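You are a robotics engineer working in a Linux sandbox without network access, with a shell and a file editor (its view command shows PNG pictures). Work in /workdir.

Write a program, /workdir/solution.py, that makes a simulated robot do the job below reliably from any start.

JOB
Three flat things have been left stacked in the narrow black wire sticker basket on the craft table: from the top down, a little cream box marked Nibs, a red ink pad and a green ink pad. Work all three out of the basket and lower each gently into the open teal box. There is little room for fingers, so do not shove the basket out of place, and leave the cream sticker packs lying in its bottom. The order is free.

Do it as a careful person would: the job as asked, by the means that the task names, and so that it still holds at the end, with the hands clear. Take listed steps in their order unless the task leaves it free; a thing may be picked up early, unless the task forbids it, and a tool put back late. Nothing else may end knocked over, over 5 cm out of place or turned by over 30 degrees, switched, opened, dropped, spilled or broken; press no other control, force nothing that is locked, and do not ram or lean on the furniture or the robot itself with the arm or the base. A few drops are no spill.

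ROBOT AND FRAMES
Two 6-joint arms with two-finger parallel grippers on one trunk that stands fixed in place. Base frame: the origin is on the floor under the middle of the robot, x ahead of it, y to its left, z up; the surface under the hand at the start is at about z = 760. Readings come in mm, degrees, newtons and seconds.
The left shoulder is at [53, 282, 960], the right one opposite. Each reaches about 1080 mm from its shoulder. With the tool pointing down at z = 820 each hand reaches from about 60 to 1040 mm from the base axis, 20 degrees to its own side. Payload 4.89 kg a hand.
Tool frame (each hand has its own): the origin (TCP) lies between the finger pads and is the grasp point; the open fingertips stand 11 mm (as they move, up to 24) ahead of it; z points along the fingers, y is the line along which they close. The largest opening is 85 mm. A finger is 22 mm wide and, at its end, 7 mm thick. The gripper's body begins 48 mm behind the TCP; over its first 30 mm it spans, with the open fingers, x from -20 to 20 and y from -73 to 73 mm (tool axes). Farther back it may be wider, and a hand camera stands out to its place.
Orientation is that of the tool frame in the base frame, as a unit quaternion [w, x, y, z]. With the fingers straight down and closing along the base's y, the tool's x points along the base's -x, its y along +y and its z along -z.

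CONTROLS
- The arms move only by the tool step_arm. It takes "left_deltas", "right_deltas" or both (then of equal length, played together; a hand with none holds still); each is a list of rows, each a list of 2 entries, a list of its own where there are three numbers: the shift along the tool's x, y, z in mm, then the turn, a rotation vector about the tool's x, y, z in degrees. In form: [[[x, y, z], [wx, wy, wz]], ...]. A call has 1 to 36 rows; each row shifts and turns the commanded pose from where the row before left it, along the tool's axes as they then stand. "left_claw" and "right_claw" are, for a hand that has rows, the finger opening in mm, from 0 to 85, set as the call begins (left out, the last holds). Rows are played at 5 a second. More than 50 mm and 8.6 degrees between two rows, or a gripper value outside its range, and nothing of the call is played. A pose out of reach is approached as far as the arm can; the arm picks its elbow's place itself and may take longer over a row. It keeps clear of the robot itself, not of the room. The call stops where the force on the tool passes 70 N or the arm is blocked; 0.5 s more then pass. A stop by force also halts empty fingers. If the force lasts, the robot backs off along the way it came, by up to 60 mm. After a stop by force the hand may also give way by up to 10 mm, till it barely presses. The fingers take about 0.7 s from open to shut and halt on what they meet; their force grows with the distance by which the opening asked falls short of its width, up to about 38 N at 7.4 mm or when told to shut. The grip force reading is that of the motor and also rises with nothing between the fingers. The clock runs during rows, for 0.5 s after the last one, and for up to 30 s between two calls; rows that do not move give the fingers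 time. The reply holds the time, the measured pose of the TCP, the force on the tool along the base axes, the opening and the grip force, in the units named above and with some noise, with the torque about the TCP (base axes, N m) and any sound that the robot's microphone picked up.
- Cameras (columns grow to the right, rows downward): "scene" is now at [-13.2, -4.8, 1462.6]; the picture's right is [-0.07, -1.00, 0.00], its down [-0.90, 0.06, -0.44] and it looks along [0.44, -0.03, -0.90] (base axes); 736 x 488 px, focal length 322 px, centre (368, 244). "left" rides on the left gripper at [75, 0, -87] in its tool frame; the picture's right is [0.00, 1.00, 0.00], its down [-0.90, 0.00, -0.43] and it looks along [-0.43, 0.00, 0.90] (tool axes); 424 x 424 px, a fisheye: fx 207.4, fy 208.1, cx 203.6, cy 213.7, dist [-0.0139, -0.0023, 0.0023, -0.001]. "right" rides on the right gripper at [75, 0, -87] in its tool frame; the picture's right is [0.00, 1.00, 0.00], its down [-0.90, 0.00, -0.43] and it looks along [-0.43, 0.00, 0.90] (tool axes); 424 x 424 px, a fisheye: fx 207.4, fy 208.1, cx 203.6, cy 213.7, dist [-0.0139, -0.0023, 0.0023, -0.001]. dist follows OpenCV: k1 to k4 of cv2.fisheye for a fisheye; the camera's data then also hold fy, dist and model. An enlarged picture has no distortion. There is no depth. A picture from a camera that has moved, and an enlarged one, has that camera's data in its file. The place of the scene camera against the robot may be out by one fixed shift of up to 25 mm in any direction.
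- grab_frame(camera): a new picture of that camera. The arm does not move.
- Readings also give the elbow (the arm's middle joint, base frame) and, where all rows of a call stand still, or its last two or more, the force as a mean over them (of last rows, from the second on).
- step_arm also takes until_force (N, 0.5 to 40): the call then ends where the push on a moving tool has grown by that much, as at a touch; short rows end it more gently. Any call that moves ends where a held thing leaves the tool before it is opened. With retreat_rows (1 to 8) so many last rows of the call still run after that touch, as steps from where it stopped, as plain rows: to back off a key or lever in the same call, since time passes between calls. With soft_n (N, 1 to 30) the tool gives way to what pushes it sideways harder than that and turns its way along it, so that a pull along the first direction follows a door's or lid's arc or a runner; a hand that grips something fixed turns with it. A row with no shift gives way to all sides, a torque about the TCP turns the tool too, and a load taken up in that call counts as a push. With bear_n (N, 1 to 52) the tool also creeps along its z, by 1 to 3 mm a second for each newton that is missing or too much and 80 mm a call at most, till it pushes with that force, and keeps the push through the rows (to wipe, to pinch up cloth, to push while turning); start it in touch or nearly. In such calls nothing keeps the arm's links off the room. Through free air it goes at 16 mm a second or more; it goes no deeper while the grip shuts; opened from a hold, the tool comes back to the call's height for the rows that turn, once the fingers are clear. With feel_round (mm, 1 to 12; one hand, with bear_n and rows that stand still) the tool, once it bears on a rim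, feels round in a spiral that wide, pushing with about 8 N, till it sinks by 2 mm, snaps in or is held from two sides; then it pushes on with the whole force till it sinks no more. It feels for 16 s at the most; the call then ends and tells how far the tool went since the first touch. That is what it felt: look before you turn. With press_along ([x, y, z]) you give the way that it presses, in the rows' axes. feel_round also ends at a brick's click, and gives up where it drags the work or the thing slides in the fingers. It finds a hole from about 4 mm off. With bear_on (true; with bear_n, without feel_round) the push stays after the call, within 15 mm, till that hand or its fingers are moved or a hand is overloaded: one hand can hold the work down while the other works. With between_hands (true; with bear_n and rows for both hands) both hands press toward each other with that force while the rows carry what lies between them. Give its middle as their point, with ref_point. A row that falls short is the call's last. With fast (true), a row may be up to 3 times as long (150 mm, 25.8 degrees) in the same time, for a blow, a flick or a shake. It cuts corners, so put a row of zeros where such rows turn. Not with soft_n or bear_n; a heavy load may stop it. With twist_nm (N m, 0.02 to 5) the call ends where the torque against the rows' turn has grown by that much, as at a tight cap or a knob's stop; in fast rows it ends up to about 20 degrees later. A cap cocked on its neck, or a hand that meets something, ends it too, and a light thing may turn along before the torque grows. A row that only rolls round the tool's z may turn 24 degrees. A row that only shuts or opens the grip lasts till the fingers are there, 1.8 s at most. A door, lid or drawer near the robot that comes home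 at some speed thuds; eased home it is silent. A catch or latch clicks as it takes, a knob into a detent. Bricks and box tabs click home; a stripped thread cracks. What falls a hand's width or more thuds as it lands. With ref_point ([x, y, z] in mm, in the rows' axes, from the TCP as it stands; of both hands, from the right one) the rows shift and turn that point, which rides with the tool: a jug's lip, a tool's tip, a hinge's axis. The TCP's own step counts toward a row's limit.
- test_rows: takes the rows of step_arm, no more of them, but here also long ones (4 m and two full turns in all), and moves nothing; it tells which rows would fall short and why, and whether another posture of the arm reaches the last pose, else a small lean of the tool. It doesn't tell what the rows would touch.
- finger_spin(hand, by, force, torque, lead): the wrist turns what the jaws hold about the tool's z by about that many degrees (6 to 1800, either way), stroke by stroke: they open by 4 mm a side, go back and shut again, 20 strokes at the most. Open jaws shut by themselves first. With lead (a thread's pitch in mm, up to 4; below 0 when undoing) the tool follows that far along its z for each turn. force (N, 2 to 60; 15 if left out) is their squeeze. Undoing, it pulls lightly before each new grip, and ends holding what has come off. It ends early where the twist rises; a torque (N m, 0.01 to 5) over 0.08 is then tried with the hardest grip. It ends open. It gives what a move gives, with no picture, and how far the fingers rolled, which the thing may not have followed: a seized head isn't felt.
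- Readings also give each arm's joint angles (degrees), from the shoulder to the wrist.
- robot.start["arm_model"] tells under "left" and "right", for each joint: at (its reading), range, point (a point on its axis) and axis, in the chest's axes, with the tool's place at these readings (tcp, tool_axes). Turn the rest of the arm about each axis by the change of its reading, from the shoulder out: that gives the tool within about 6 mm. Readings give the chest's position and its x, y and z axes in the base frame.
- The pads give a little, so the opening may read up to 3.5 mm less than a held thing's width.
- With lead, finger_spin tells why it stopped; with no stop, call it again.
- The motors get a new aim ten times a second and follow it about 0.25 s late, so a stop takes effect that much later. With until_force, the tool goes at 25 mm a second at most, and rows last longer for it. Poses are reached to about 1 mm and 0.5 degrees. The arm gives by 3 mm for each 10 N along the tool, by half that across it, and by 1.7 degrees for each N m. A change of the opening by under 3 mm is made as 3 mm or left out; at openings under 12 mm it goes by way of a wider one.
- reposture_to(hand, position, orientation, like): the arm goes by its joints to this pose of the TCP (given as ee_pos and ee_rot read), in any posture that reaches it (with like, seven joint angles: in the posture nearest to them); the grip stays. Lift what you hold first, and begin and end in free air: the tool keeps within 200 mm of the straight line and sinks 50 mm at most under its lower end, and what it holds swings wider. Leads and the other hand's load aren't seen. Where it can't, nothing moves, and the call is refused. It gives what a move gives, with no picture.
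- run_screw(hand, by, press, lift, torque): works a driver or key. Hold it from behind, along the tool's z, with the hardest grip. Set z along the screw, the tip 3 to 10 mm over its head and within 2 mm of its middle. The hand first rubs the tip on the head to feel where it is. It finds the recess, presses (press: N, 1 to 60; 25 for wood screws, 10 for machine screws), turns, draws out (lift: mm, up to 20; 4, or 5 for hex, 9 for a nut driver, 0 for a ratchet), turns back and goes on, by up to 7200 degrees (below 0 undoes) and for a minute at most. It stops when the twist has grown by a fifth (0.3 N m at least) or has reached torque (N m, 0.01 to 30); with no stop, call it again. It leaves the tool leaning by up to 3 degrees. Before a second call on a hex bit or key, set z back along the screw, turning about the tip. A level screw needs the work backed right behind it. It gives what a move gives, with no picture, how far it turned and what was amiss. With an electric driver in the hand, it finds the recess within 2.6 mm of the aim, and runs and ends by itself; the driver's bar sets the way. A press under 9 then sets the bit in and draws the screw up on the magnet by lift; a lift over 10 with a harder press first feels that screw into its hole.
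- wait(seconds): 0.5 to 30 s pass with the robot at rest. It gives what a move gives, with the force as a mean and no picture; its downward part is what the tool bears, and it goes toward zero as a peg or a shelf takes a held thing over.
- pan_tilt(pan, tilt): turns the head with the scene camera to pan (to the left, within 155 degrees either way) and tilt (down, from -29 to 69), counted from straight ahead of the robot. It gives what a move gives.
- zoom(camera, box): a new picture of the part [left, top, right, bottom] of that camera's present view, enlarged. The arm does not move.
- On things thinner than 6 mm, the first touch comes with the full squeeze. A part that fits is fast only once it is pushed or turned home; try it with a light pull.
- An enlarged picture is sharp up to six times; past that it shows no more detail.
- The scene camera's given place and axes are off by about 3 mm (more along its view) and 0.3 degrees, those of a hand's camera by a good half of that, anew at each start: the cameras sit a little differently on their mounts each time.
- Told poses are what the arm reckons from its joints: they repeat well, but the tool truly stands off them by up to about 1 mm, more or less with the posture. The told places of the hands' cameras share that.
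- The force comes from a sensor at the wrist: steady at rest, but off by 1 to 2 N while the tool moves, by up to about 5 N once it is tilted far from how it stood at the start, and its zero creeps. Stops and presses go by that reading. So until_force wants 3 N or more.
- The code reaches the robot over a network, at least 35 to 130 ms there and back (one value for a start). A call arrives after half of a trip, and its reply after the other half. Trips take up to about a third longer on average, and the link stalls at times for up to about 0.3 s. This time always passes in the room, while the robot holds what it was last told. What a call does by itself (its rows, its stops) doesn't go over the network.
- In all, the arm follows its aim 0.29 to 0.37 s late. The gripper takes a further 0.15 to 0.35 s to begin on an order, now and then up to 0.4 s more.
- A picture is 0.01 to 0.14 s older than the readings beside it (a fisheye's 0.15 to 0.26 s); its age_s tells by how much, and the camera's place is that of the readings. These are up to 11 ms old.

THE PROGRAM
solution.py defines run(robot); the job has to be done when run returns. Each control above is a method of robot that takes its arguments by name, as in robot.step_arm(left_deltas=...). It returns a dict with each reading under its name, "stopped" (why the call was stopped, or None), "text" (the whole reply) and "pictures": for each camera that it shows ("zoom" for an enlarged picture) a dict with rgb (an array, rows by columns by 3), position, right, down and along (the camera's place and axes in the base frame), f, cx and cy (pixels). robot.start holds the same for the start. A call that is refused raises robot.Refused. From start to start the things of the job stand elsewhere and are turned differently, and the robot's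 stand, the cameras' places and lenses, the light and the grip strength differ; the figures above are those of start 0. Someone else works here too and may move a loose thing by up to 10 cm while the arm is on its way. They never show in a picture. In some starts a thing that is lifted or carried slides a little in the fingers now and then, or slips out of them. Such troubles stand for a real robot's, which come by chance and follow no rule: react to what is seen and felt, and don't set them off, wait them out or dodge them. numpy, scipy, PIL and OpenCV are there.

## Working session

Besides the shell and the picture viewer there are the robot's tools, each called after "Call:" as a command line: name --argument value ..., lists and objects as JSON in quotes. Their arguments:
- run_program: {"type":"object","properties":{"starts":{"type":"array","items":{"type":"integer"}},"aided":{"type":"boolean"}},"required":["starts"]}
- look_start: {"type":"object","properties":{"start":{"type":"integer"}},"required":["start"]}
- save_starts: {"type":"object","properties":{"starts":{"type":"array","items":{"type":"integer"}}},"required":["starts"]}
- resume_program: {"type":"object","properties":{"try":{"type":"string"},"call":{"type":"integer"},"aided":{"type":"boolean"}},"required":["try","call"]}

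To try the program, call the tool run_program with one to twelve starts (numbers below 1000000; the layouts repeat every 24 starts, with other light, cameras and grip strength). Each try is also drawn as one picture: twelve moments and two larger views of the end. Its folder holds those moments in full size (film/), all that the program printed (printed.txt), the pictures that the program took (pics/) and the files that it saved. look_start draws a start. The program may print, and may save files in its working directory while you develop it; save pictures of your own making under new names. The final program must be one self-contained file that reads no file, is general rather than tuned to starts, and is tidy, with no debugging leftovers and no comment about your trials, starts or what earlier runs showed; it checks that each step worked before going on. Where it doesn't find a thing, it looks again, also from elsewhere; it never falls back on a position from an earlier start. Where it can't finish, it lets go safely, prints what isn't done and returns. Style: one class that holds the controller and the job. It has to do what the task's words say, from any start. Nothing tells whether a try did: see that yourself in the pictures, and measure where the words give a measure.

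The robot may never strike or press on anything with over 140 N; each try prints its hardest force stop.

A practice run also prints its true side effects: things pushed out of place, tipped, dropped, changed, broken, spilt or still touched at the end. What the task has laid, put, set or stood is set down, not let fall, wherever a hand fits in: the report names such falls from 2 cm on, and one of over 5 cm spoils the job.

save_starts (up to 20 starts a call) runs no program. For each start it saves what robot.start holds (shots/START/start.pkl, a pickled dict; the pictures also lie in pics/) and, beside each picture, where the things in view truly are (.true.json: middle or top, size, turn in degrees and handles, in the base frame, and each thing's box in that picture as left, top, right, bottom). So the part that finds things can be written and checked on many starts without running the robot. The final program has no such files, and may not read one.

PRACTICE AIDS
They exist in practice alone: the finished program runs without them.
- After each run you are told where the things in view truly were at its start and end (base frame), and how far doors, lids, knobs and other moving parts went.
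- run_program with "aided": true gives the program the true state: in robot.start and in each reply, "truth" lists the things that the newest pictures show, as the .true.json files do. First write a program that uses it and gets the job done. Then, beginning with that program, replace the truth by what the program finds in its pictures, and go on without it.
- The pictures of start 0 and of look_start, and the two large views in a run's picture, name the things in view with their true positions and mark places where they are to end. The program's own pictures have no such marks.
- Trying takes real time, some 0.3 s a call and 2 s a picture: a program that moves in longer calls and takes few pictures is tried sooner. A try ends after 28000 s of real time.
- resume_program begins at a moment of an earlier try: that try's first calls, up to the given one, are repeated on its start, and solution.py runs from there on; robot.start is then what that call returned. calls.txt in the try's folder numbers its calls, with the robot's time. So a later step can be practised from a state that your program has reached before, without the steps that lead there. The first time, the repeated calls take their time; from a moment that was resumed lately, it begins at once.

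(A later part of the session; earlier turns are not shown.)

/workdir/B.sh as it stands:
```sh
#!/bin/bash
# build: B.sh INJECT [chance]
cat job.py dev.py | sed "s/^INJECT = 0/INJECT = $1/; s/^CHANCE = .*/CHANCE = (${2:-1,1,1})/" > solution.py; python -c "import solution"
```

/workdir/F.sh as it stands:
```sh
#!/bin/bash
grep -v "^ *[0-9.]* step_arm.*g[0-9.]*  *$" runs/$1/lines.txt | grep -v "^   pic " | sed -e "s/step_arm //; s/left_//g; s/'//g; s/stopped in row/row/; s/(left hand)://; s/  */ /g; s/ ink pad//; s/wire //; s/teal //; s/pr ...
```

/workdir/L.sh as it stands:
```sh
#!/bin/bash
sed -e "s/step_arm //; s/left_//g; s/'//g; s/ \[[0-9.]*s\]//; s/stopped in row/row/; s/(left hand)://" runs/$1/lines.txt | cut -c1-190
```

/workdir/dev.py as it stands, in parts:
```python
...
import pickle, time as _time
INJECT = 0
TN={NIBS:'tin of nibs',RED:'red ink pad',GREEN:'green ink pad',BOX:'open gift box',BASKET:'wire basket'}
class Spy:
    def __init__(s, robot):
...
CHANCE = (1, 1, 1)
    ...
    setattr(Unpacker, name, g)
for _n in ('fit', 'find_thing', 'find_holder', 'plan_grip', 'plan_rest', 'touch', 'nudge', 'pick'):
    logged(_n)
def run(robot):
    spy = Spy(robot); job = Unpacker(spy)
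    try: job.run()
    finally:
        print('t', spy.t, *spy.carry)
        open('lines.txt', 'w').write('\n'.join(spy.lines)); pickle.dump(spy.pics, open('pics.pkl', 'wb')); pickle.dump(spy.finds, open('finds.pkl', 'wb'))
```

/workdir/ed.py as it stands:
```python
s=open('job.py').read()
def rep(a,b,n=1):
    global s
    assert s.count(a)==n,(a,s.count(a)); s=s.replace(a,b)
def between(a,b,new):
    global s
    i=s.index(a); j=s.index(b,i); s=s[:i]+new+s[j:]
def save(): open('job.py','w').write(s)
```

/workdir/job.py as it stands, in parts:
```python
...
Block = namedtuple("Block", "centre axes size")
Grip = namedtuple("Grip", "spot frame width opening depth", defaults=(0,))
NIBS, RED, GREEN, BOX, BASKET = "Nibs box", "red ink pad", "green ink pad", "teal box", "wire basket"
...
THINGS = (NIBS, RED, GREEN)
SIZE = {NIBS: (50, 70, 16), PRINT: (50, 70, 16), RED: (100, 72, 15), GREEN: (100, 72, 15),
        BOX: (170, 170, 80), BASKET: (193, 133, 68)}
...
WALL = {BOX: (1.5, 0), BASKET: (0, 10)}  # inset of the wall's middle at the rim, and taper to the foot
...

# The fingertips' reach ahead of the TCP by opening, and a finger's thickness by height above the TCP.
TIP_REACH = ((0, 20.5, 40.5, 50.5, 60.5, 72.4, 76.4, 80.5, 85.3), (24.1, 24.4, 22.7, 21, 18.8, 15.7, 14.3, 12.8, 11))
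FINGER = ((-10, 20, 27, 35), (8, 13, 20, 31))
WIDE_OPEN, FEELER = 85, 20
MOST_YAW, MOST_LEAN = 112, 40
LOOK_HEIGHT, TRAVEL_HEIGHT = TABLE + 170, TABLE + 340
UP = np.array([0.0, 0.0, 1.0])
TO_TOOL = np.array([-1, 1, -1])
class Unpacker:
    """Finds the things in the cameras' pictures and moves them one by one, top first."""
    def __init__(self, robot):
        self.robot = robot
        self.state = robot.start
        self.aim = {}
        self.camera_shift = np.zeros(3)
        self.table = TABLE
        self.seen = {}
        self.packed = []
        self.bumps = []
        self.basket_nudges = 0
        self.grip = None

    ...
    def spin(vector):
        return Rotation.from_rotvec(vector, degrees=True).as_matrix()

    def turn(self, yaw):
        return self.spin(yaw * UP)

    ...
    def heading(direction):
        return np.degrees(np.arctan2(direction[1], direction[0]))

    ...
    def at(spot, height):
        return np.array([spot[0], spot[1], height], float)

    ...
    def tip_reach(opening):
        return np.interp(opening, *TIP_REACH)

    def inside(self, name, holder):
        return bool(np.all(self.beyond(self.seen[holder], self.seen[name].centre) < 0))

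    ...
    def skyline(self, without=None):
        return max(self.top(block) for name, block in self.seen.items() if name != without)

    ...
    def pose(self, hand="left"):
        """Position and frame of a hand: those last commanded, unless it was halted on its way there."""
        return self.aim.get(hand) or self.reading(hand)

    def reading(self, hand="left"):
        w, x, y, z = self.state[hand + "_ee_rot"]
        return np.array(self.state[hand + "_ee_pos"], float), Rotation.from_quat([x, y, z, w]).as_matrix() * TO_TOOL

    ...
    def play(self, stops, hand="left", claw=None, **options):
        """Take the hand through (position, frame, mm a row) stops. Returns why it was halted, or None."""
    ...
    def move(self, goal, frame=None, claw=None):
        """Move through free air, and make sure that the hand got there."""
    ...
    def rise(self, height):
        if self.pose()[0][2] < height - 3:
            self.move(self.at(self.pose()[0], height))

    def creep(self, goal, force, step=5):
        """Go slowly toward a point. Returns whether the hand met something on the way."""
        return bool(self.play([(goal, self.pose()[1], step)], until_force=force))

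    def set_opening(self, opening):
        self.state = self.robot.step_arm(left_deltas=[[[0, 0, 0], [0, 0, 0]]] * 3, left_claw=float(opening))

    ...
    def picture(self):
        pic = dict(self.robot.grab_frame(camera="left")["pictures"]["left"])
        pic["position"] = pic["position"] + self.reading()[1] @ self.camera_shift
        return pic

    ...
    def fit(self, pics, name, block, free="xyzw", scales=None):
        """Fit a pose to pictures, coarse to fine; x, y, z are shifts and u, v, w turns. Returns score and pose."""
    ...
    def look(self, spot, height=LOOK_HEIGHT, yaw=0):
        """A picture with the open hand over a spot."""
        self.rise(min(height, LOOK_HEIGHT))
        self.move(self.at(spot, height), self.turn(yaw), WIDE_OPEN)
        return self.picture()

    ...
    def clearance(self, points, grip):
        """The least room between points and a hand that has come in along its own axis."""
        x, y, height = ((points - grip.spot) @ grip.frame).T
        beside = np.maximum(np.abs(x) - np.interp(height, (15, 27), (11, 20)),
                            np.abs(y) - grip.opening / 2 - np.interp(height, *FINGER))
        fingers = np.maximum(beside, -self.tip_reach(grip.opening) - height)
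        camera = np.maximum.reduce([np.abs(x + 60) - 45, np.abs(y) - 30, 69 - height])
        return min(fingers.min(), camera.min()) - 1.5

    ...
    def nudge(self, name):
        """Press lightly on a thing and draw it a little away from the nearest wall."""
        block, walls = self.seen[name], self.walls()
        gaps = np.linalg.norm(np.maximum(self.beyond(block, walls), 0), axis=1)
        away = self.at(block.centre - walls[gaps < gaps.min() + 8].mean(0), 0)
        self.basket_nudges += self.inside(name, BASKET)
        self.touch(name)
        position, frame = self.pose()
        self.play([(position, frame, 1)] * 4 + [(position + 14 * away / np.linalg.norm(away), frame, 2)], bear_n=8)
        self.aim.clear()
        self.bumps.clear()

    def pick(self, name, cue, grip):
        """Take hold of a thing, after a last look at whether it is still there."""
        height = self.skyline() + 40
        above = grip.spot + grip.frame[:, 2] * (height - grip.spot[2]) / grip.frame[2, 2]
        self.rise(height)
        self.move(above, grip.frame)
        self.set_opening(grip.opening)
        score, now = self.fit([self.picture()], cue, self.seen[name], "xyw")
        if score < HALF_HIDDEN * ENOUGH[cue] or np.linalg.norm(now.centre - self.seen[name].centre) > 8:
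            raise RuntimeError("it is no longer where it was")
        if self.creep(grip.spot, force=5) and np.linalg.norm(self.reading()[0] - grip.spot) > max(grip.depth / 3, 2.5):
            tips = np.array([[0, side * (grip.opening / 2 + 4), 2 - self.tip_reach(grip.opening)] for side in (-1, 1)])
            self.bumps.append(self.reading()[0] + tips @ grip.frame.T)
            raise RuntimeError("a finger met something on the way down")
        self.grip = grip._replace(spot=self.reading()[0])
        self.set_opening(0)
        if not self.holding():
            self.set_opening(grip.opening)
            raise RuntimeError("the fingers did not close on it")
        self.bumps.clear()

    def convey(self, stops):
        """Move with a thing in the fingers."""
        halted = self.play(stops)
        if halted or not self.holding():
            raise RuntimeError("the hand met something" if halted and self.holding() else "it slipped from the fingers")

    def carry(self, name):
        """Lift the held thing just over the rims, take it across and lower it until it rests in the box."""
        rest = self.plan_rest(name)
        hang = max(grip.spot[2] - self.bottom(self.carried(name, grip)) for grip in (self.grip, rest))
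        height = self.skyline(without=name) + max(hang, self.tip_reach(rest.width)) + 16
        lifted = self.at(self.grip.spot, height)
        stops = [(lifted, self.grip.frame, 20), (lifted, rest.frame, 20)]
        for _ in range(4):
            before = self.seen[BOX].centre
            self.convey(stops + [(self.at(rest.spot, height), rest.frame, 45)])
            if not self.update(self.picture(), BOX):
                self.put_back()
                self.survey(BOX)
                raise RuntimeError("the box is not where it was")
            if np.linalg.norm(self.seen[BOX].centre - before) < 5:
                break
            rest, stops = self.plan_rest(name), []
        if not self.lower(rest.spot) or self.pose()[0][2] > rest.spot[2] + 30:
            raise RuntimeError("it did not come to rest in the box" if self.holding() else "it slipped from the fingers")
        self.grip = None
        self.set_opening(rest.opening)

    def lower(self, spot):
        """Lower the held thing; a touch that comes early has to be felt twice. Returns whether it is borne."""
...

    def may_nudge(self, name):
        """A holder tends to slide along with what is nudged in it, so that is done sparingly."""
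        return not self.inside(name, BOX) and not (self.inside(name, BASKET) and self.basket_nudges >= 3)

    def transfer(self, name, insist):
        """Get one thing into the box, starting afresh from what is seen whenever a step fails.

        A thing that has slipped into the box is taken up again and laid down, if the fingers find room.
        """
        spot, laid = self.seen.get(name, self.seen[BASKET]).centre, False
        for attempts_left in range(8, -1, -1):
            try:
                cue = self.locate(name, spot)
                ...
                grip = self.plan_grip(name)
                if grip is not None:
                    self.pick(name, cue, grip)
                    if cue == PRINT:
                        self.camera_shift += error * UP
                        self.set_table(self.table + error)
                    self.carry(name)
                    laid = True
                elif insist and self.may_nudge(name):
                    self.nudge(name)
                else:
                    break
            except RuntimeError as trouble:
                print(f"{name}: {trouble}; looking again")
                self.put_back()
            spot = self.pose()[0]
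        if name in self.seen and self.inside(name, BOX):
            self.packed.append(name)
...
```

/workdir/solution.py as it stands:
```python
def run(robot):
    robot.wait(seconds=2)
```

```bash
cd /workdir && grep -n " 21[0-9]\.[0-9] s" runs/020_start3/calls.txt; ./F.sh 020_start3 | sed -n '/ 189.0 /,$p' | grep -v find_holder | cut -c1-150;  ./L.sh 019_start8 | sed -n '/ 137.7 /,/ 149.6 /p' | cut -c1-150
```

```text
128:128 210.4 s step_arm
129:129 211.7 s step_arm
130:130 212.9 s step_arm
131:131 215.2 s step_arm
132:132 217.9 s step_arm
133:133 218.0 s grab_frame
134:134 219.3 s step_arm
135:135 219.4 s grab_frame
 189.0 {deltas: 15} -> [392.5, -95.6, 935.6] F[0.2, 0.4, -1.0] o0.0 g27.0 injected 
 find_thing green = (B[395.2 -91.1 836. ] y-75.1 t48 up[-0.74 0.13 0.66] green ink pad) s0.80 T[394, -94, 836] y104 t47 [1.41s]
 plan_grip green = G[396.3 -99.5 835.1] y-81 z[-0.1 -0.27 0.96] w72.0 o82.0 [0.02s]
 fit green = (0.83 B[396.1 -91.9 836. ] y-74.9 t48 up[-0.74 0.13 0.66]) [0.02s]
 207.6 {deltas: 3, claw: 0.0} -> [396.2, -99.6, 835.1] F[-0.1, 0.8, 1.3] o72.0 g33.7 rel[-0.2 5.6 0.9] tilt47
 pick green = None [0.04s]
 plan_rest green = G[ 415.2 -168.3 822. ] y-75 z[-0.05 0.2 0.98] w72.0 o81.0 [0.17s]
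 215.2 {deltas: 10} -> [403.1, -129.0, 963.6] F[-0.3, -0.3, -1.6] o0.0 g27.2 injected 
 find_thing green = (B[ 408.4 -135.6 801.4] y95.2 t0 up[ 0. -0. 1.] green ink pad) s0.79 T[407, -137, 802] y95 t0 [0.30s]
 228.4 {deltas: 19, until_force: 3} -> [408.8, -135.7, 834.1] F[-0.3, 0.1, 1.0] o19.9 g0.0 row 18 the force 
 touch green = 809.71 [0.01s]
 plan_grip green = G[ 408.4 -135.6 810.5] y-85 z[-0. -0. 1.] w72.0 o82.0 [0.01s]
 fit green = (0.72 B[ 408.7 -135.3 802.2] y94.4 t0 up[ 0. -0. 1.]) [0.03s]
 241.1 {deltas: 3, claw: 0.0} -> [408.7, -135.9, 810.4] F[-1.0, 0.3, 0.3] o72.0 g34.0 rel[ 0.3 -1.1 -8.4] tilt0
 pick green = None [0.05s]
 plan_rest green = G[ 413.5 -160.4 810.1] y-75 z[-0. 0. 1.] w72.0 o81.0 [0.09s]
 243.3 {deltas: 6} -> [413.6, -160.7, 875.2] F[-0.4, 0.1, -0.9] o72.0 g33.7 rel[ 0.4 -1.3 -8.2] tilt0
 247.2 {deltas: 23, until_force: 3.5} -> [414.3, -161.2, 810.3] F[0.7, -0.3, 0.8] o72.0 g34.0 row 16 the force rel[-0.3 -0.8 -8.3] tilt0
 find_thing green = (B[ 416.2 -160.6 801.7] y104.9 t0 up[-0. -0. 1.] green ink pad) s0.80 T[414, -162, 802] y105 t0 [0.30s]
 137.7 {deltas: 3, claw: 0.0} -> [382.1, -181.2, 785.3] F[-0.2, 1.1, 3.4] o49.9 g39.5   rel[ 22.9   2.2 -13.3] tilt180
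   pick Nibs box = None 
   plan_rest Nibs box = G[ 366.8 -170.2  785.5] y-75 z[0. 0. 1.] w50.0 o59.0 
 140.6 {deltas: 11} -> [367.5, -170.2, 878.3] F[0.5, 0.3, 0.7] o49.9 g39.6   rel[  5.5 -21.8 -13.3] tilt180
   pic 24
   find_holder teal box = B[ 371.4 -191.2  801.9] y61.0 t0 up[0. 0. 1.] T[373, -191, 800] y-119 t0
 142.1 {deltas: 3} -> [367.9, -169.6, 804.2] F[0.4, 0.1, 0.4] o49.9 g39.3   rel[  6.1 -21.4 -13.2] tilt180
 143.9 {deltas: 14, until_force: 3.5} -> [367.6, -170.0, 785.2] F[-0.4, -0.3, 1.6] o49.9 g39.7 row 6  the force   rel[  5.4 -21.  -13.2] tilt180
 145.4 {deltas: 3, claw: 59.0} -> [367.6, -170.0, 785.2] F[-0.5, -0.3, 0.7] o58.9 g0.0  
 146.9 {deltas: 4} -> [367.3, -169.6, 930.9] F[0.7, 0.3, -0.1] o58.9 g0.0  
 149.6 {deltas: 10, claw: 85.0} -> [416.6, -169.7, 930.3] F[0.7, -0.4, 0.6] o85.1 g0.2  
```

Call:
resume_program --try "020_start3" --call 132

```text
start 3: the program ran to its end; ended at 221 s after 1 calls; force stops 0; side effects: green pad was dropped, not set down; green ink pad was let fall 10 cm into its place; picture: runs/025_start3/film.png
truly, at the start (base frame, mm): tin of nibs middle [320.0, 130.0, 830.0], turned 90.0 degrees; open gift box middle [412.0, -163.0, 800.0], turned 90.0 degrees; red ink pad middle [320.0, 130.0, 814.0], turned -180.0 degrees; green ink pad middle [320.0, 130.0, 799.0], turned -180.0 degrees; sage notebook middle [570.0, 129.0, 864.0], turned 128.0 degrees; sage notebook middle [560.0, 121.0, 864.0], turned 128.0 degrees; sage notebook middle [550.0, 114.0, 864.0], turned 128.0 degrees; box of push pins middle [460.0, 160.0, 787.0], turned 95.0 degrees; memo pad middle [700.0, -390.0, 764.0], turned 86.0 degrees; wire easel middle [560.0, 122.0, 825.0], turned 128.0 degrees; thick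 notebook middle [605.0, -35.0, 877.0], turned 100.0 degrees; corner rounder lever middle [354.0, -404.0, 1082.0], turned to -0.0 degrees (shut 0.0, open 82.0); corner rounder ram middle [372.0, -450.0, 987.0], slid to -0.0 (shut 0.0, open 70.0); memo pad middle [710.0, -500.0, 764.0], turned 89.0 degrees; wire basket middle [325.0, 125.0, 795.0], turned 90.0 degrees; sticker pack middle [325.0, 125.0, 785.0], turned 90.0 degrees
truly, at the end (base frame, mm): tin of nibs middle [414.0, -164.0, 772.0], turned 14.0 degrees; open gift box middle [413.0, -161.0, 800.0], turned 90.0 degrees; red ink pad middle [412.0, -165.0, 787.0], turned 105.0 degrees; green ink pad middle [407.0, -137.0, 802.0], turned 95.0 degrees; thick notebook middle [605.0, -35.0, 877.0], turned 100.0 degrees; sage notebook middle [550.0, 114.0, 864.0], turned 128.0 degrees; sage notebook middle [560.0, 121.0, 864.0], turned 128.0 degrees; sage notebook middle [570.0, 129.0, 864.0], turned 128.0 degrees; wire easel middle [560.0, 122.0, 825.0], turned 128.0 degrees; wire basket middle [326.0, 130.0, 795.0], turned 92.0 degrees; box of push pins middle [460.0, 160.0, 787.0], turned 95.0 degrees; sticker pack middle [326.0, 131.0, 785.0], turned 91.0 degrees; corner rounder lever middle [354.0, -404.0, 1082.0], turned to -0.0 degrees (shut 0.0, open 82.0); sticker pack middle [326.0, 131.0, 771.0], turned 89.0 degrees; corner rounder ram middle [372.0, -450.0, 987.0], slid to -0.0 (shut 0.0, open 70.0); corner rounder die middle [373.0, -450.0, 872.0], slid to -0.0 (shut 0.0, open 34.0)
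truly, parts that move: corner rounder lever turns from 0 (shut) to 82 (open) degrees: -0 at the start, -0 to -0 on the way, -0 at the end; corner rounder ram slides from 0 (shut) to 70 (open) mm: -0 at the start, -0 to -0 on the way, -0 at the end; corner rounder die slides from 0 (shut) to 34 (open) mm: -0 at the start, -0 to -0 on the way, -0 at the end
```

```bash
cd /workdir && grep -n " 8[59]\.[0-9] s\| 11[6-9]\.[0-9] s" runs/019_start8/calls.txt; ./B.sh 0
```

```text
55:55 85.9 s step_arm
56:56 89.4 s step_arm
57:57 89.5 s grab_frame
74:74 116.5 s step_arm
75:75 117.6 s step_arm
76:76 117.7 s grab_frame
77:77 118.8 s step_arm
78:78 118.9 s grab_frame
```

Call:
resume_program --try "019_start8" --call 55 --aided true

```text
start 8: the program crashed; ended at 86 s after 0 calls; force stops 0; side effects: gift box open was pushed out of place; tin of nibs was dropped, not set down; tin of nibs was let fall 9 cm into its place; picture: runs/026_start8/film.png
truly, at the start (base frame, mm): tin of nibs middle [320.0, 130.0, 830.0], turned 90.0 degrees; open gift box middle [437.0, -229.0, 800.0], turned -119.0 degrees; red ink pad middle [320.0, 130.0, 814.0], turned -180.0 degrees; green ink pad middle [320.0, 130.0, 799.0], turned -180.0 degrees; sage notebook middle [570.0, 129.0, 864.0], turned 128.0 degrees; sage notebook middle [560.0, 121.0, 864.0], turned 128.0 degrees; sage notebook middle [550.0, 114.0, 864.0], turned 128.0 degrees; corner rounder lever middle [354.0, -404.0, 1082.0], turned to -0.0 degrees (shut 0.0, open 82.0); corner rounder ram middle [372.0, -450.0, 987.0], slid to -0.0 (shut 0.0, open 70.0); wire easel middle [560.0, 122.0, 825.0], turned 128.0 degrees; box of push pins middle [460.0, 160.0, 787.0], turned 95.0 degrees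; thick notebook middle [605.0, -35.0, 877.0], turned 100.0 degrees; corner rounder die middle [373.0, -450.0, 872.0], slid to -0.0 (shut 0.0, open 34.0); memo pad middle [700.0, -390.0, 764.0], turned 86.0 degrees; corner rounder middle [369.0, -450.0, 869.0], turned 90.0 degrees; memo pad middle [710.0, -500.0, 764.0], turned 89.0 degrees
truly, at the end (base frame, mm): tin of nibs middle [414.0, -172.0, 772.0], turned 14.0 degrees; open gift box middle [373.0, -189.0, 800.0], turned -119.0 degrees; red ink pad middle [320.0, 130.0, 814.0], turned 180.0 degrees; green ink pad middle [320.0, 130.0, 799.0], turned 180.0 degrees; thick notebook middle [605.0, -35.0, 877.0], turned 100.0 degrees; corner rounder lever middle [354.0, -404.0, 1082.0], turned to -0.0 degrees (shut 0.0, open 82.0); corner rounder ram middle [372.0, -450.0, 987.0], slid to -0.0 (shut 0.0, open 70.0); corner rounder die middle [373.0, -450.0, 872.0], slid to -0.0 (shut 0.0, open 34.0); corner rounder middle [369.0, -450.0, 869.0], turned 90.0 degrees; sage notebook middle [550.0, 114.0, 864.0], turned 128.0 degrees; sage notebook middle [560.0, 121.0, 864.0], turned 128.0 degrees; wire basket middle [325.0, 125.0, 795.0], turned 90.0 degrees; sticker pack middle [325.0, 125.0, 785.0], turned 90.0 degrees; sage notebook middle [570.0, 129.0, 864.0], turned 128.0 degrees; sticker pack middle [325.0, 125.0, 771.0], turned 88.0 degrees; wire easel middle [560.0, 122.0, 825.0], turned 128.0 degrees
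truly, parts that move: corner rounder lever turns from 0 (shut) to 82 (open) degrees: -0 at the start, -0 to -0 on the way, -0 at the end; corner rounder ram slides from 0 (shut) to 70 (open) mm: -0 at the start, -0 to -0 on the way, -0 at the end; corner rounder die slides from 0 (shut) to 34 (open) mm: -0 at the start, -0 to -0 on the way, -0 at the end; eyelet setter lever turns from 0 (shut) to 82 (open) degrees: -0 at the start, -0 to -0 on the way, -0 at the end
Traceback (most recent call last):
  File "solution.py", line 859, in run
    spy = Spy(robot); job = Unpacker(spy)
  File "solution.py", line 787, in __init__
    s.rng = np.random.default_rng(int(robot.start['pictures']['scene']['rgb'].sum()) + INJECT); s.dropped = {}; s.finds = []; s.rep = robot.start
                                      ~~~~~~~~~~~~~~~~~~~~~~~^^^^^^^^^
KeyError: 'scene'
```

```bash
cd /workdir && sed -i "s/int(robot.start\['pictures'\]\['scene'\]\['rgb'\].sum()) + INJECT/sum(int(p['rgb'].sum()) for k, p in robot.start['pictures'].items() if k == 'scene') + INJECT/" dev.py && ./B.sh 0
```

```text
(no output)
```

Call:
resume_program --try "019_start8" --call 55 --aided true

```text
start 8: the program ran to its end; ended at 241 s after 103 calls; force stops 0; side effects: gift box open was pushed out of place; tin of nibs was dropped, not set down; tin of nibs was let fall 9 cm into its place; picture: runs/027_start8/film.png
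truly, at the start (base frame, mm): tin of nibs middle [320.0, 130.0, 830.0], turned 90.0 degrees; open gift box middle [437.0, -229.0, 800.0], turned -119.0 degrees; red ink pad middle [320.0, 130.0, 814.0], turned -180.0 degrees; green ink pad middle [320.0, 130.0, 799.0], turned -180.0 degrees; sage notebook middle [570.0, 129.0, 864.0], turned 128.0 degrees; sage notebook middle [560.0, 121.0, 864.0], turned 128.0 degrees; sage notebook middle [550.0, 114.0, 864.0], turned 128.0 degrees; corner rounder lever middle [354.0, -404.0, 1082.0], turned to -0.0 degrees (shut 0.0, open 82.0); corner rounder ram middle [372.0, -450.0, 987.0], slid to -0.0 (shut 0.0, open 70.0); wire easel middle [560.0, 122.0, 825.0], turned 128.0 degrees; box of push pins middle [460.0, 160.0, 787.0], turned 95.0 degrees; thick notebook middle [605.0, -35.0, 877.0], turned 100.0 degrees; corner rounder die middle [373.0, -450.0, 872.0], slid to -0.0 (shut 0.0, open 34.0); memo pad middle [700.0, -390.0, 764.0], turned 86.0 degrees; corner rounder middle [369.0, -450.0, 869.0], turned 90.0 degrees; memo pad middle [710.0, -500.0, 764.0], turned 89.0 degrees
truly, at the end (base frame, mm): open gift box middle [373.0, -190.0, 800.0], turned -119.0 degrees; red ink pad middle [371.0, -193.0, 787.0], turned 90.0 degrees; green ink pad middle [373.0, -189.0, 802.0], turned -90.0 degrees; thick notebook middle [605.0, -35.0, 877.0], turned 100.0 degrees; corner rounder lever middle [354.0, -404.0, 1082.0], turned to -0.0 degrees (shut 0.0, open 82.0); corner rounder ram middle [372.0, -450.0, 987.0], slid to -0.0 (shut 0.0, open 70.0); sage notebook middle [550.0, 114.0, 864.0], turned 128.0 degrees; wire basket middle [325.0, 125.0, 795.0], turned 90.0 degrees; sticker pack middle [326.0, 126.0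, 785.0], turned 90.0 degrees; sage notebook middle [560.0, 121.0, 864.0], turned 128.0 degrees; sticker pack middle [325.0, 126.0, 771.0], turned 88.0 degrees; sage notebook middle [570.0, 129.0, 864.0], turned 128.0 degrees; corner rounder die middle [373.0, -450.0, 872.0], slid to -0.0 (shut 0.0, open 34.0); box of push pins middle [460.0, 160.0, 787.0], turned 95.0 degrees; corner rounder middle [369.0, -450.0, 869.0], turned 90.0 degrees; wire easel middle [560.0, 122.0, 825.0], turned 128.0 degrees
truly, parts that move: corner rounder lever turns from 0 (shut) to 82 (open) degrees: -0 at the start, -0 to -0 on the way, -0 at the end; corner rounder ram slides from 0 (shut) to 70 (open) mm: -0 at the start, -0 to -0 on the way, -0 at the end; corner rounder die slides from 0 (shut) to 34 (open) mm: -0 at the start, -0 to -0 on the way, -0 at the end; eyelet setter lever turns from 0 (shut) to 82 (open) degrees: -0 at the start, -0 to -0 on the way, -0 at the end
All three things lie in the teal box.
t 241.4 | t | r | g
```

```bash
cd /workdir && ls runs | tail -4 && ./F.sh 027_start8 | grep -v "find_holder" | head -22 | cut -c1-170
```

```text
024_start6
025_start3
026_start8
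027_start8
 find_thing Nibs box = (None None) T[414, -172, 772] y14 t180 [2.36s]
 find_thing Nibs box = (B[ 412.1 -176.1 768.9] y106.7 t11 up[ 0.17 -0.09 0.98] Nibs box) s0.73 T[414, -172, 772] y14 t180 [0.90s]
 find_thing Nibs box = (B[ 411.9 -174.1 768.7] y104.3 t0 up[ 0. -0. 1.] Nibs box) s0.82 T[414, -172, 772] y14 t180 [0.69s]
 133.2 {deltas: 28, until_force: 3} -> [412.5, -173.7, 803.9] F[-0.1, 0.1, 1.1] o20.0 g0.0 row 26 the force 
 touch Nibs box = 779.51 [0.01s]
 plan_grip Nibs box = G[ 391.6 -179.2 784.6] y14 z[ 0. -0. 1.] w50.0 o57.0 [0.02s]
 fit Nibs box = (0.87 B[ 410.2 -173.4 771.5] y104.1 t0 up[ 0. -0. 1.]) [0.05s]
 144.6 {deltas: 3, claw: 0.0} -> [391.5, -178.6, 785.6] F[-0.1, 0.0, 0.7] o49.9 g39.5 rel[ 22.5 5.6 -13.6] tilt180
 pick Nibs box = None [0.07s]
 plan_rest Nibs box = G[ 366.2 -171.1 782.2] y-75 z[ 0. -0. 1.] w50.0 o59.0 [0.06s]
 147.6 {deltas: 11} -> [365.8, -170.5, 874.2] F[0.7, -0.3, 0.3] o49.9 g39.5 rel[ 6.2 -22.5 -14.2] tilt180
 152.4 {deltas: 28, until_force: 3.5} -> [366.7, -171.4, 785.7] F[0.6, -0.2, 1.1] o49.9 g39.8 row 20 the force rel[ 6.3 -22.6 -13.7] tilt180
 find_thing Nibs box = (B[ 370.7 -194.9 769. ] y15.8 t0 up[0. 0. 1.] Nibs box) s0.81 T[373, -193, 772] y-75 t180 [0.91s]
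 find_thing red = (B[317.8 129.7 806.6] y-0.1 t0 up[-0. -0. 1.] red ink pad) s0.85 T[320, 130, 814] y180 t0 [0.35s]
 172.8 {deltas: 15, until_force: 3} -> [318.9, 130.3, 845.6] F[-0.2, -0.4, 1.7] o20.5 g0.1 row 11 the force 
 touch red = 821.21 [0.01s]
 plan_grip red = G[317.8 129.7 820.8] y-0 z[0. 0. 1.] w72.0 o82.0 [0.01s]
 fit red = (0.45 B[317.8 130.8 813.7] y0.2 t0 up[-0. -0. 1.]) [0.03s]
 181.7 {deltas: 3, claw: 0.0} -> [318.1, 129.9, 821.5] F[0.1, 0.0, 0.8] o72.0 g39.3 rel[ 1.9 0.1 -7.5] tilt0
 pick red = None [0.05s]
 plan_rest red = G[ 371. -190.6 792.1] y-90 z[-0. 0. 1.] w72.0 o81.0 [0.07s]
 185.8 {deltas: 16} -> [370.1, -190.8, 868.4] F[0.3, 0.2, -0.5] o72.0 g38.8 rel[-0.1 -2.2 -7.4] tilt0
```

```bash
cd /workdir && ./B.sh 0 && cat >> solution.py <<'E'

def run(robot):
    j = Unpacker(robot); f = j.turn(14)
    j.move(np.array([391.6, -179.2, 930]), f, 57)
    j.creep(np.array([391.6, -179.2, 784.6]), 5); j.set_opening(0)
    j.move(np.array([391.6, -179.2, 935]), f)
    j.move(np.array([366, -171, 935]), j.turn(-75))
    j.creep(np.array([366, -171, 750]), 3.5); print(j.reading()[0], j.state['left_opening']); j.set_opening(59); j.rise(930)
E
```

```text
(no output)
```

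Call:
resume_program --try "019_start8" --call 55

```text
start 8: the program ran to its end; ended at 112 s after 8 calls; force stops 0; side effects: gift box open was pushed out of place; tin of nibs was dropped, not set down; tin of nibs was let fall 9 cm into its place; picture: runs/028_start8/film.png
truly, at the start (base frame, mm): tin of nibs middle [320.0, 130.0, 830.0], turned 90.0 degrees; open gift box middle [437.0, -229.0, 800.0], turned -119.0 degrees; red ink pad middle [320.0, 130.0, 814.0], turned -180.0 degrees; green ink pad middle [320.0, 130.0, 799.0], turned -180.0 degrees; sage notebook middle [570.0, 129.0, 864.0], turned 128.0 degrees; sage notebook middle [560.0, 121.0, 864.0], turned 128.0 degrees; sage notebook middle [550.0, 114.0, 864.0], turned 128.0 degrees; corner rounder lever middle [354.0, -404.0, 1082.0], turned to -0.0 degrees (shut 0.0, open 82.0); corner rounder ram middle [372.0, -450.0, 987.0], slid to -0.0 (shut 0.0, open 70.0); wire easel middle [560.0, 122.0, 825.0], turned 128.0 degrees; box of push pins middle [460.0, 160.0, 787.0], turned 95.0 degrees; thick notebook middle [605.0, -35.0, 877.0], turned 100.0 degrees; corner rounder die middle [373.0, -450.0, 872.0], slid to -0.0 (shut 0.0, open 34.0); memo pad middle [700.0, -390.0, 764.0], turned 86.0 degrees; corner rounder middle [369.0, -450.0, 869.0], turned 90.0 degrees; memo pad middle [710.0, -500.0, 764.0], turned 89.0 degrees
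truly, at the end (base frame, mm): tin of nibs middle [373.0, -192.0, 772.0], turned -75.0 degrees; open gift box middle [373.0, -190.0, 800.0], turned -119.0 degrees; red ink pad middle [320.0, 130.0, 814.0], turned 180.0 degrees; green ink pad middle [320.0, 130.0, 799.0], turned 180.0 degrees; corner rounder lever middle [354.0, -404.0, 1082.0], turned to -0.0 degrees (shut 0.0, open 82.0); thick notebook middle [605.0, -35.0, 877.0], turned 100.0 degrees; corner rounder ram middle [372.0, -450.0, 987.0], slid to -0.0 (shut 0.0, open 70.0); corner rounder die middle [373.0, -450.0, 872.0], slid to -0.0 (shut 0.0, open 34.0); corner rounder middle [369.0, -450.0, 869.0], turned 90.0 degrees; wire basket middle [325.0, 125.0, 795.0], turned 90.0 degrees; sticker pack middle [325.0, 125.0, 785.0], turned 90.0 degrees; sticker pack middle [325.0, 125.0, 771.0], turned 88.0 degrees; sage notebook middle [550.0, 114.0, 864.0], turned 128.0 degrees; sage notebook middle [560.0, 121.0, 864.0], turned 128.0 degrees; sage notebook middle [570.0, 129.0, 864.0], turned 128.0 degrees; box of push pins middle [460.0, 160.0, 787.0], turned 95.0 degrees
truly, parts that move: corner rounder lever turns from 0 (shut) to 82 (open) degrees: -0 at the start, -0 to -0 on the way, -0 at the end; corner rounder ram slides from 0 (shut) to 70 (open) mm: -0 at the start, -0 to -0 on the way, -0 at the end; corner rounder die slides from 0 (shut) to 34 (open) mm: -0 at the start, -0 to -0 on the way, -0 at the end
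[ 367.2 -170.5  785.6] 49.9
```

```bash
cd /workdir && tail -2 runs/028_start8/calls.txt; ./B.sh 0 && cat >> solution.py <<'E'

def run(robot):
    j = Unpacker(robot); f = j.turn(15)
    j.move(np.array([373, -192, 930]), f, 80)
    j.creep(np.array([373, -192, 780.]), 5); j.set_opening(0)
    j.move(np.array([373, -192, 880]), f)
    j.creep(np.array([373, -192, 750]), 3.5); print(j.reading()[0], j.state['left_opening']); j.set_opening(79); j.rise(930)
E
```

```text
62 110.9 s step_arm
63 112.4 s step_arm
```

Call:
resume_program --try "028_start8" --call 63

```text
start 8: the program ran to its end; ended at 134 s after 7 calls; force stops 0; side effects: gift box open was pushed out of place; tin of nibs was dropped, not set down; tin of nibs was let fall 9 cm into its place; picture: runs/029_start8/film.png
truly, at the start (base frame, mm): tin of nibs middle [320.0, 130.0, 830.0], turned 90.0 degrees; open gift box middle [437.0, -229.0, 800.0], turned -119.0 degrees; red ink pad middle [320.0, 130.0, 814.0], turned -180.0 degrees; green ink pad middle [320.0, 130.0, 799.0], turned -180.0 degrees; sage notebook middle [570.0, 129.0, 864.0], turned 128.0 degrees; sage notebook middle [560.0, 121.0, 864.0], turned 128.0 degrees; sage notebook middle [550.0, 114.0, 864.0], turned 128.0 degrees; corner rounder lever middle [354.0, -404.0, 1082.0], turned to -0.0 degrees (shut 0.0, open 82.0); corner rounder ram middle [372.0, -450.0, 987.0], slid to -0.0 (shut 0.0, open 70.0); wire easel middle [560.0, 122.0, 825.0], turned 128.0 degrees; box of push pins middle [460.0, 160.0, 787.0], turned 95.0 degrees; thick notebook middle [605.0, -35.0, 877.0], turned 100.0 degrees; corner rounder die middle [373.0, -450.0, 872.0], slid to -0.0 (shut 0.0, open 34.0);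 memo pad middle [700.0, -390.0, 764.0], turned 86.0 degrees; corner rounder middle [369.0, -450.0, 869.0], turned 90.0 degrees; memo pad middle [710.0, -500.0, 764.0], turned 89.0 degrees
truly, at the end (base frame, mm): tin of nibs middle [374.0, -192.0, 772.0], turned -75.0 degrees; open gift box middle [373.0, -190.0, 800.0], turned -119.0 degrees; red ink pad middle [320.0, 130.0, 814.0], turned 180.0 degrees; green ink pad middle [320.0, 130.0, 799.0], turned 180.0 degrees; corner rounder lever middle [354.0, -404.0, 1082.0], turned to -0.0 degrees (shut 0.0, open 82.0); corner rounder ram middle [372.0, -450.0, 987.0], slid to -0.0 (shut 0.0, open 70.0); corner rounder die middle [373.0, -450.0, 872.0], slid to -0.0 (shut 0.0, open 34.0); corner rounder middle [369.0, -450.0, 869.0], turned 90.0 degrees; thick notebook middle [605.0, -35.0, 877.0], turned 100.0 degrees; wire basket middle [325.0, 125.0, 795.0], turned 90.0 degrees; sticker pack middle [325.0, 125.0, 785.0], turned 90.0 degrees; sticker pack middle [325.0, 125.0, 771.0], turned 88.0 degrees; sage notebook middle [550.0, 114.0, 864.0], turned 128.0 degrees; sage notebook middle [560.0, 121.0, 864.0], turned 128.0 degrees; sage notebook middle [570.0, 129.0, 864.0], turned 128.0 degrees; box of push pins middle [460.0, 160.0, 787.0], turned 95.0 degrees
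truly, parts that move: corner rounder lever turns from 0 (shut) to 82 (open) degrees: -0 at the start, -0 to -0 on the way, -0 at the end; corner rounder ram slides from 0 (shut) to 70 (open) mm: -0 at the start, -0 to -0 on the way, -0 at the end; corner rounder die slides from 0 (shut) to 34 (open) mm: -0 at the start, -0 to -0 on the way, -0 at the end
[ 373.5 -192.4  780.6] 69.9
```

```bash
cd /workdir && python - <<'E'
exec(open('ed.py').read())
rep('''# The fingertips' reach ahead of the TCP by opening, and a finger's thickness by height above the TCP.''',
    '''# The fingertips' reach ahead of the TCP by opening, and a finger's thickness by height above its tip.''')
rep("FINGER = ((-10, 20, 27, 35), (8, 13, 20, 31))","FINGER = ((3, 33, 40, 48), (8, 13, 20, 31))")
rep("MOST_YAW, MOST_LEAN = 112, 40\n","MOST_YAW, MOST_LEAN = 112, 40\nDRAWING_LEAN = {BOX: 30, BASKET: 12}\n")
between("        beside = np.maximum(np.abs(x) - np.interp(height, (15","        camera = np.maximum.reduce",'''        rise = height + self.tip_reach(grip.opening)
        span = grip.opening / 2 + np.interp(rise, *FINGER) + np.interp(rise, (48, 88), (0, max(35 - grip.opening / 2, 0)))
        fingers = np.maximum.reduce([np.abs(x) - np.interp(rise, (28, 40), (11, 20)), np.abs(y) - span, -rise])
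''')
rep('''        self.basket_nudges += self.inside(name, BASKET)
''','')
rep('''        self.aim.clear()
        self.bumps.clear()

    def pick(''','''        self.aim.clear()

    def draw_to_middle(self, name, holder):
        """Draw a thing off a holder's wall with one fingertip, while the other finger keeps that wall in place."""
        block, axes, walls = self.seen[name], self.seen[holder].axes[:, :2], self.walls()
        offsets = (self.seen[holder].centre - block.centre) @ axes
        axis = np.argmax(np.abs(offsets) * (0.3 + np.abs(block.axes[:, 1] @ axes)))
        inward = axes[:, axis] * np.sign(offsets[axis])
        side = np.copysign(1, inward[1])
        frame = self.spin(np.cross(UP, inward) * DRAWING_LEAN[holder]) @ self.turn(self.heading(side * inward) - 90)

        def pressing(point, opening):
            return Grip(point - frame @ (0, side * (opening / 2 + 7), -self.tip_reach(opening)), frame, 0, opening)

        face = block.axes[:, np.argmax(np.abs(block.axes[2]))]
        uphill = inward - UP * (inward @ face) / face[2]
        crown = block.centre + UP * np.min(block.size / 2 / (np.abs(block.axes[2]) + 1e-9))
        starts = (pressing(crown + shift * uphill, opening)
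                  for shift, opening in product((-12, -4, 4, 12), range(50, 12, -2)))
        start = next((start for start in starts if self.clearance(walls, start) > 0), None)
        if start is None:
            raise RuntimeError("there is no room for the fingers")
        self.approach(start)
        if not self.creep(start.spot - 12 * frame[:, 2], force=4):
            raise RuntimeError("the fingers felt nothing where it was seen")
        point = self.reading()[0] - pressing(np.zeros(3), start.opening).spot - 1.5 * UP
        for distance in np.linspace(0, abs(offsets[axis]), int(abs(offsets[axis]) / 8) + 2):
            opening = min(start.opening + distance / frame[2, 2], WIDE_OPEN)
            if self.play([(pressing(point + distance * inward, opening).spot, frame, 10)], claw=opening):
                break
        self.play([(self.pose()[0] + 30 * frame[:, 2], frame, 15)])

    def loosen(self, name):
        """Make room for the fingers about a thing."""
        holder = next((holder for holder in WALL if self.inside(name, holder)), None)
        self.bumps.clear()
        if holder:
            self.draw_to_middle(name, holder)
        else:
            self.nudge(name)

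    def approach(self, grip):
        """Bring the hand over everything into line with a grip."""
        height = self.skyline() + 30 + self.tip_reach(grip.opening) + abs(grip.frame[2, 1]) * grip.opening / 2
        self.rise(height)
        self.move(grip.spot + grip.frame[:, 2] * (height - grip.spot[2]) / grip.frame[2, 2], grip.frame)
        self.set_opening(grip.opening)

    def pick(''')
between("        height = self.skyline() + 40\n","        score, now = self.fit([self.picture()]","        self.approach(grip)\n")
rep("        self.basket_nudges = 0\n","")
between("    def may_nudge(self","    def transfer(self","")
rep('''                elif insist and self.may_nudge(name):
                    self.nudge(name)''','''                elif insist or self.inside(name, BOX):
                    self.loosen(name)''')
rep('''        if not self.lower(rest.spot) or self.pose()[0][2] > rest.spot[2] + 30:
''','''        self.convey([(rest.spot + 28 * UP, rest.frame, 30)])
        if not self.lower(rest.spot):
''')
save()
s=open('dev.py').read()
s=s.replace("'touch', 'nudge', 'pick')","'touch', 'nudge', 'draw_to_middle', 'pick')")
s=s.replace("    try: job.run()","""    if PACKED:
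        cal = job.calibrate
        def calibrate():
            cal(); job.look(job.seen[BOX].centre)
            for k, n in enumerate(THINGS[:PACKED]):
                t = spy.T.get(TN[n]); job.packed.append(n)
                job.seen[n] = Block(np.array(t['centre'], float) if t else job.at(job.seen[BOX].centre, 772 + 15 * k), job.turn((t['yaw'] if t else 0) + 90 * (k == 0)), np.array(SIZE[n], float))
        job.calibrate = calibrate
    try: job.run()""").replace("INJECT = 0\n","INJECT = 0\nPACKED = 0\n")
open('dev.py','w').write(s)
E
cat > B.sh <<'E'
#!/bin/bash
# build: B.sh INJECT [chance] [packed]
cat job.py dev.py | sed "s/^INJECT = 0/INJECT = $1/; s/^CHANCE = .*/CHANCE = (${2:-1,1,1})/; s/^PACKED = 0/PACKED = ${3:-0}/" > solution.py; python -c "import solution"
E
./B.sh 0 0,0,0 1; grep -n " 115.1 s" runs/020_start10/calls.txt; grep -n " 152.0 s" runs/020_start8/calls.txt; grep -n " 107.2 s" runs/020_start1/calls.txt; grep -n " 79.1 s" runs/019_start9/calls.txt
```

```text
70:70 115.1 s step_arm
95:95 152.0 s step_arm
69:69 107.2 s wait
48:48 79.1 s step_arm
```

Call:
resume_program --try "020_start10" --call 70 --aided true

```text
start 10: the program ran to its end; ended at 367 s after 163 calls; force stops 0; side effects: red pad was dropped, not set down; red ink pad was let fall 12 cm into its place; picture: runs/030_start10/film.png
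truly, at the start (base frame, mm): tin of nibs middle [320.0, 130.0, 830.0], turned 90.0 degrees; open gift box middle [402.0, -86.0, 800.0], turned 21.0 degrees; red ink pad middle [320.0, 130.0, 814.0], turned -180.0 degrees; green ink pad middle [320.0, 130.0, 799.0], turned -180.0 degrees; thick notebook middle [605.0, -35.0, 877.0], turned 100.0 degrees; corner rounder lever middle [354.0, -404.0, 1082.0], turned to -0.0 degrees (shut 0.0, open 82.0); sage notebook middle [550.0, 114.0, 864.0], turned 128.0 degrees; sage notebook middle [560.0, 121.0, 864.0], turned 128.0 degrees; sage notebook middle [570.0, 129.0, 864.0], turned 128.0 degrees; corner rounder ram middle [372.0, -450.0, 987.0], slid to -0.0 (shut 0.0, open 70.0); box of push pins middle [460.0, 160.0, 787.0], turned 95.0 degrees; wire easel middle [561.0, 122.0, 825.0], turned 128.0 degrees; corner rounder die middle [372.0, -450.0, 872.0], slid to -0.0 (shut 0.0, open 34.0); memo pad middle [700.0, -390.0, 764.0], turned 86.0 degrees; corner rounder middle [369.0, -450.0, 869.0], turned 90.0 degrees; wire basket middle [325.0, 125.0, 795.0], turned 90.0 degrees
truly, at the end (base frame, mm): tin of nibs middle [461.0, -66.0, 772.0], turned 17.0 degrees; open gift box middle [419.0, -82.0, 800.0], turned 22.0 degrees; red ink pad middle [408.0, -77.0, 781.0], turned -73.0 degrees; green ink pad middle [412.0, -84.0, 798.0], turned 119.0 degrees; thick notebook middle [605.0, -35.0, 877.0], turned 100.0 degrees; sage notebook middle [550.0, 114.0, 864.0], turned 128.0 degrees; sage notebook middle [560.0, 121.0, 864.0], turned 128.0 degrees; sage notebook middle [570.0, 129.0, 864.0], turned 128.0 degrees; wire basket middle [325.0, 126.0, 795.0], turned 90.0 degrees; sticker pack middle [325.0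, 125.0, 785.0], turned 91.0 degrees; box of push pins middle [460.0, 160.0, 787.0], turned 95.0 degrees; sticker pack middle [325.0, 125.0, 771.0], turned 88.0 degrees; wire easel middle [561.0, 122.0, 825.0], turned 128.0 degrees; corner rounder lever middle [354.0, -404.0, 1082.0], turned to -0.0 degrees (shut 0.0, open 82.0); corner rounder ram middle [372.0, -450.0, 987.0], slid to -0.0 (shut 0.0, open 70.0); eyelet setter lever middle [344.0, -634.0, 1068.0], turned to -0.0 degrees (shut 0.0, open 82.0)
truly, parts that move: corner rounder lever turns from 0 (shut) to 82 (open) degrees: -0 at the start, -0 to -0 on the way, -0 at the end; corner rounder ram slides from 0 (shut) to 70 (open) mm: -0 at the start, -0 to -0 on the way, -0 at the end; corner rounder die slides from 0 (shut) to 34 (open) mm: -0 at the start, -0 to -0 on the way, -0 at the end; eyelet setter lever turns from 0 (shut) to 82 (open) degrees: -0 at the start, -0 to -0 on the way, -0 at the end
All three things lie in the teal box.
t 366.8 | g
```

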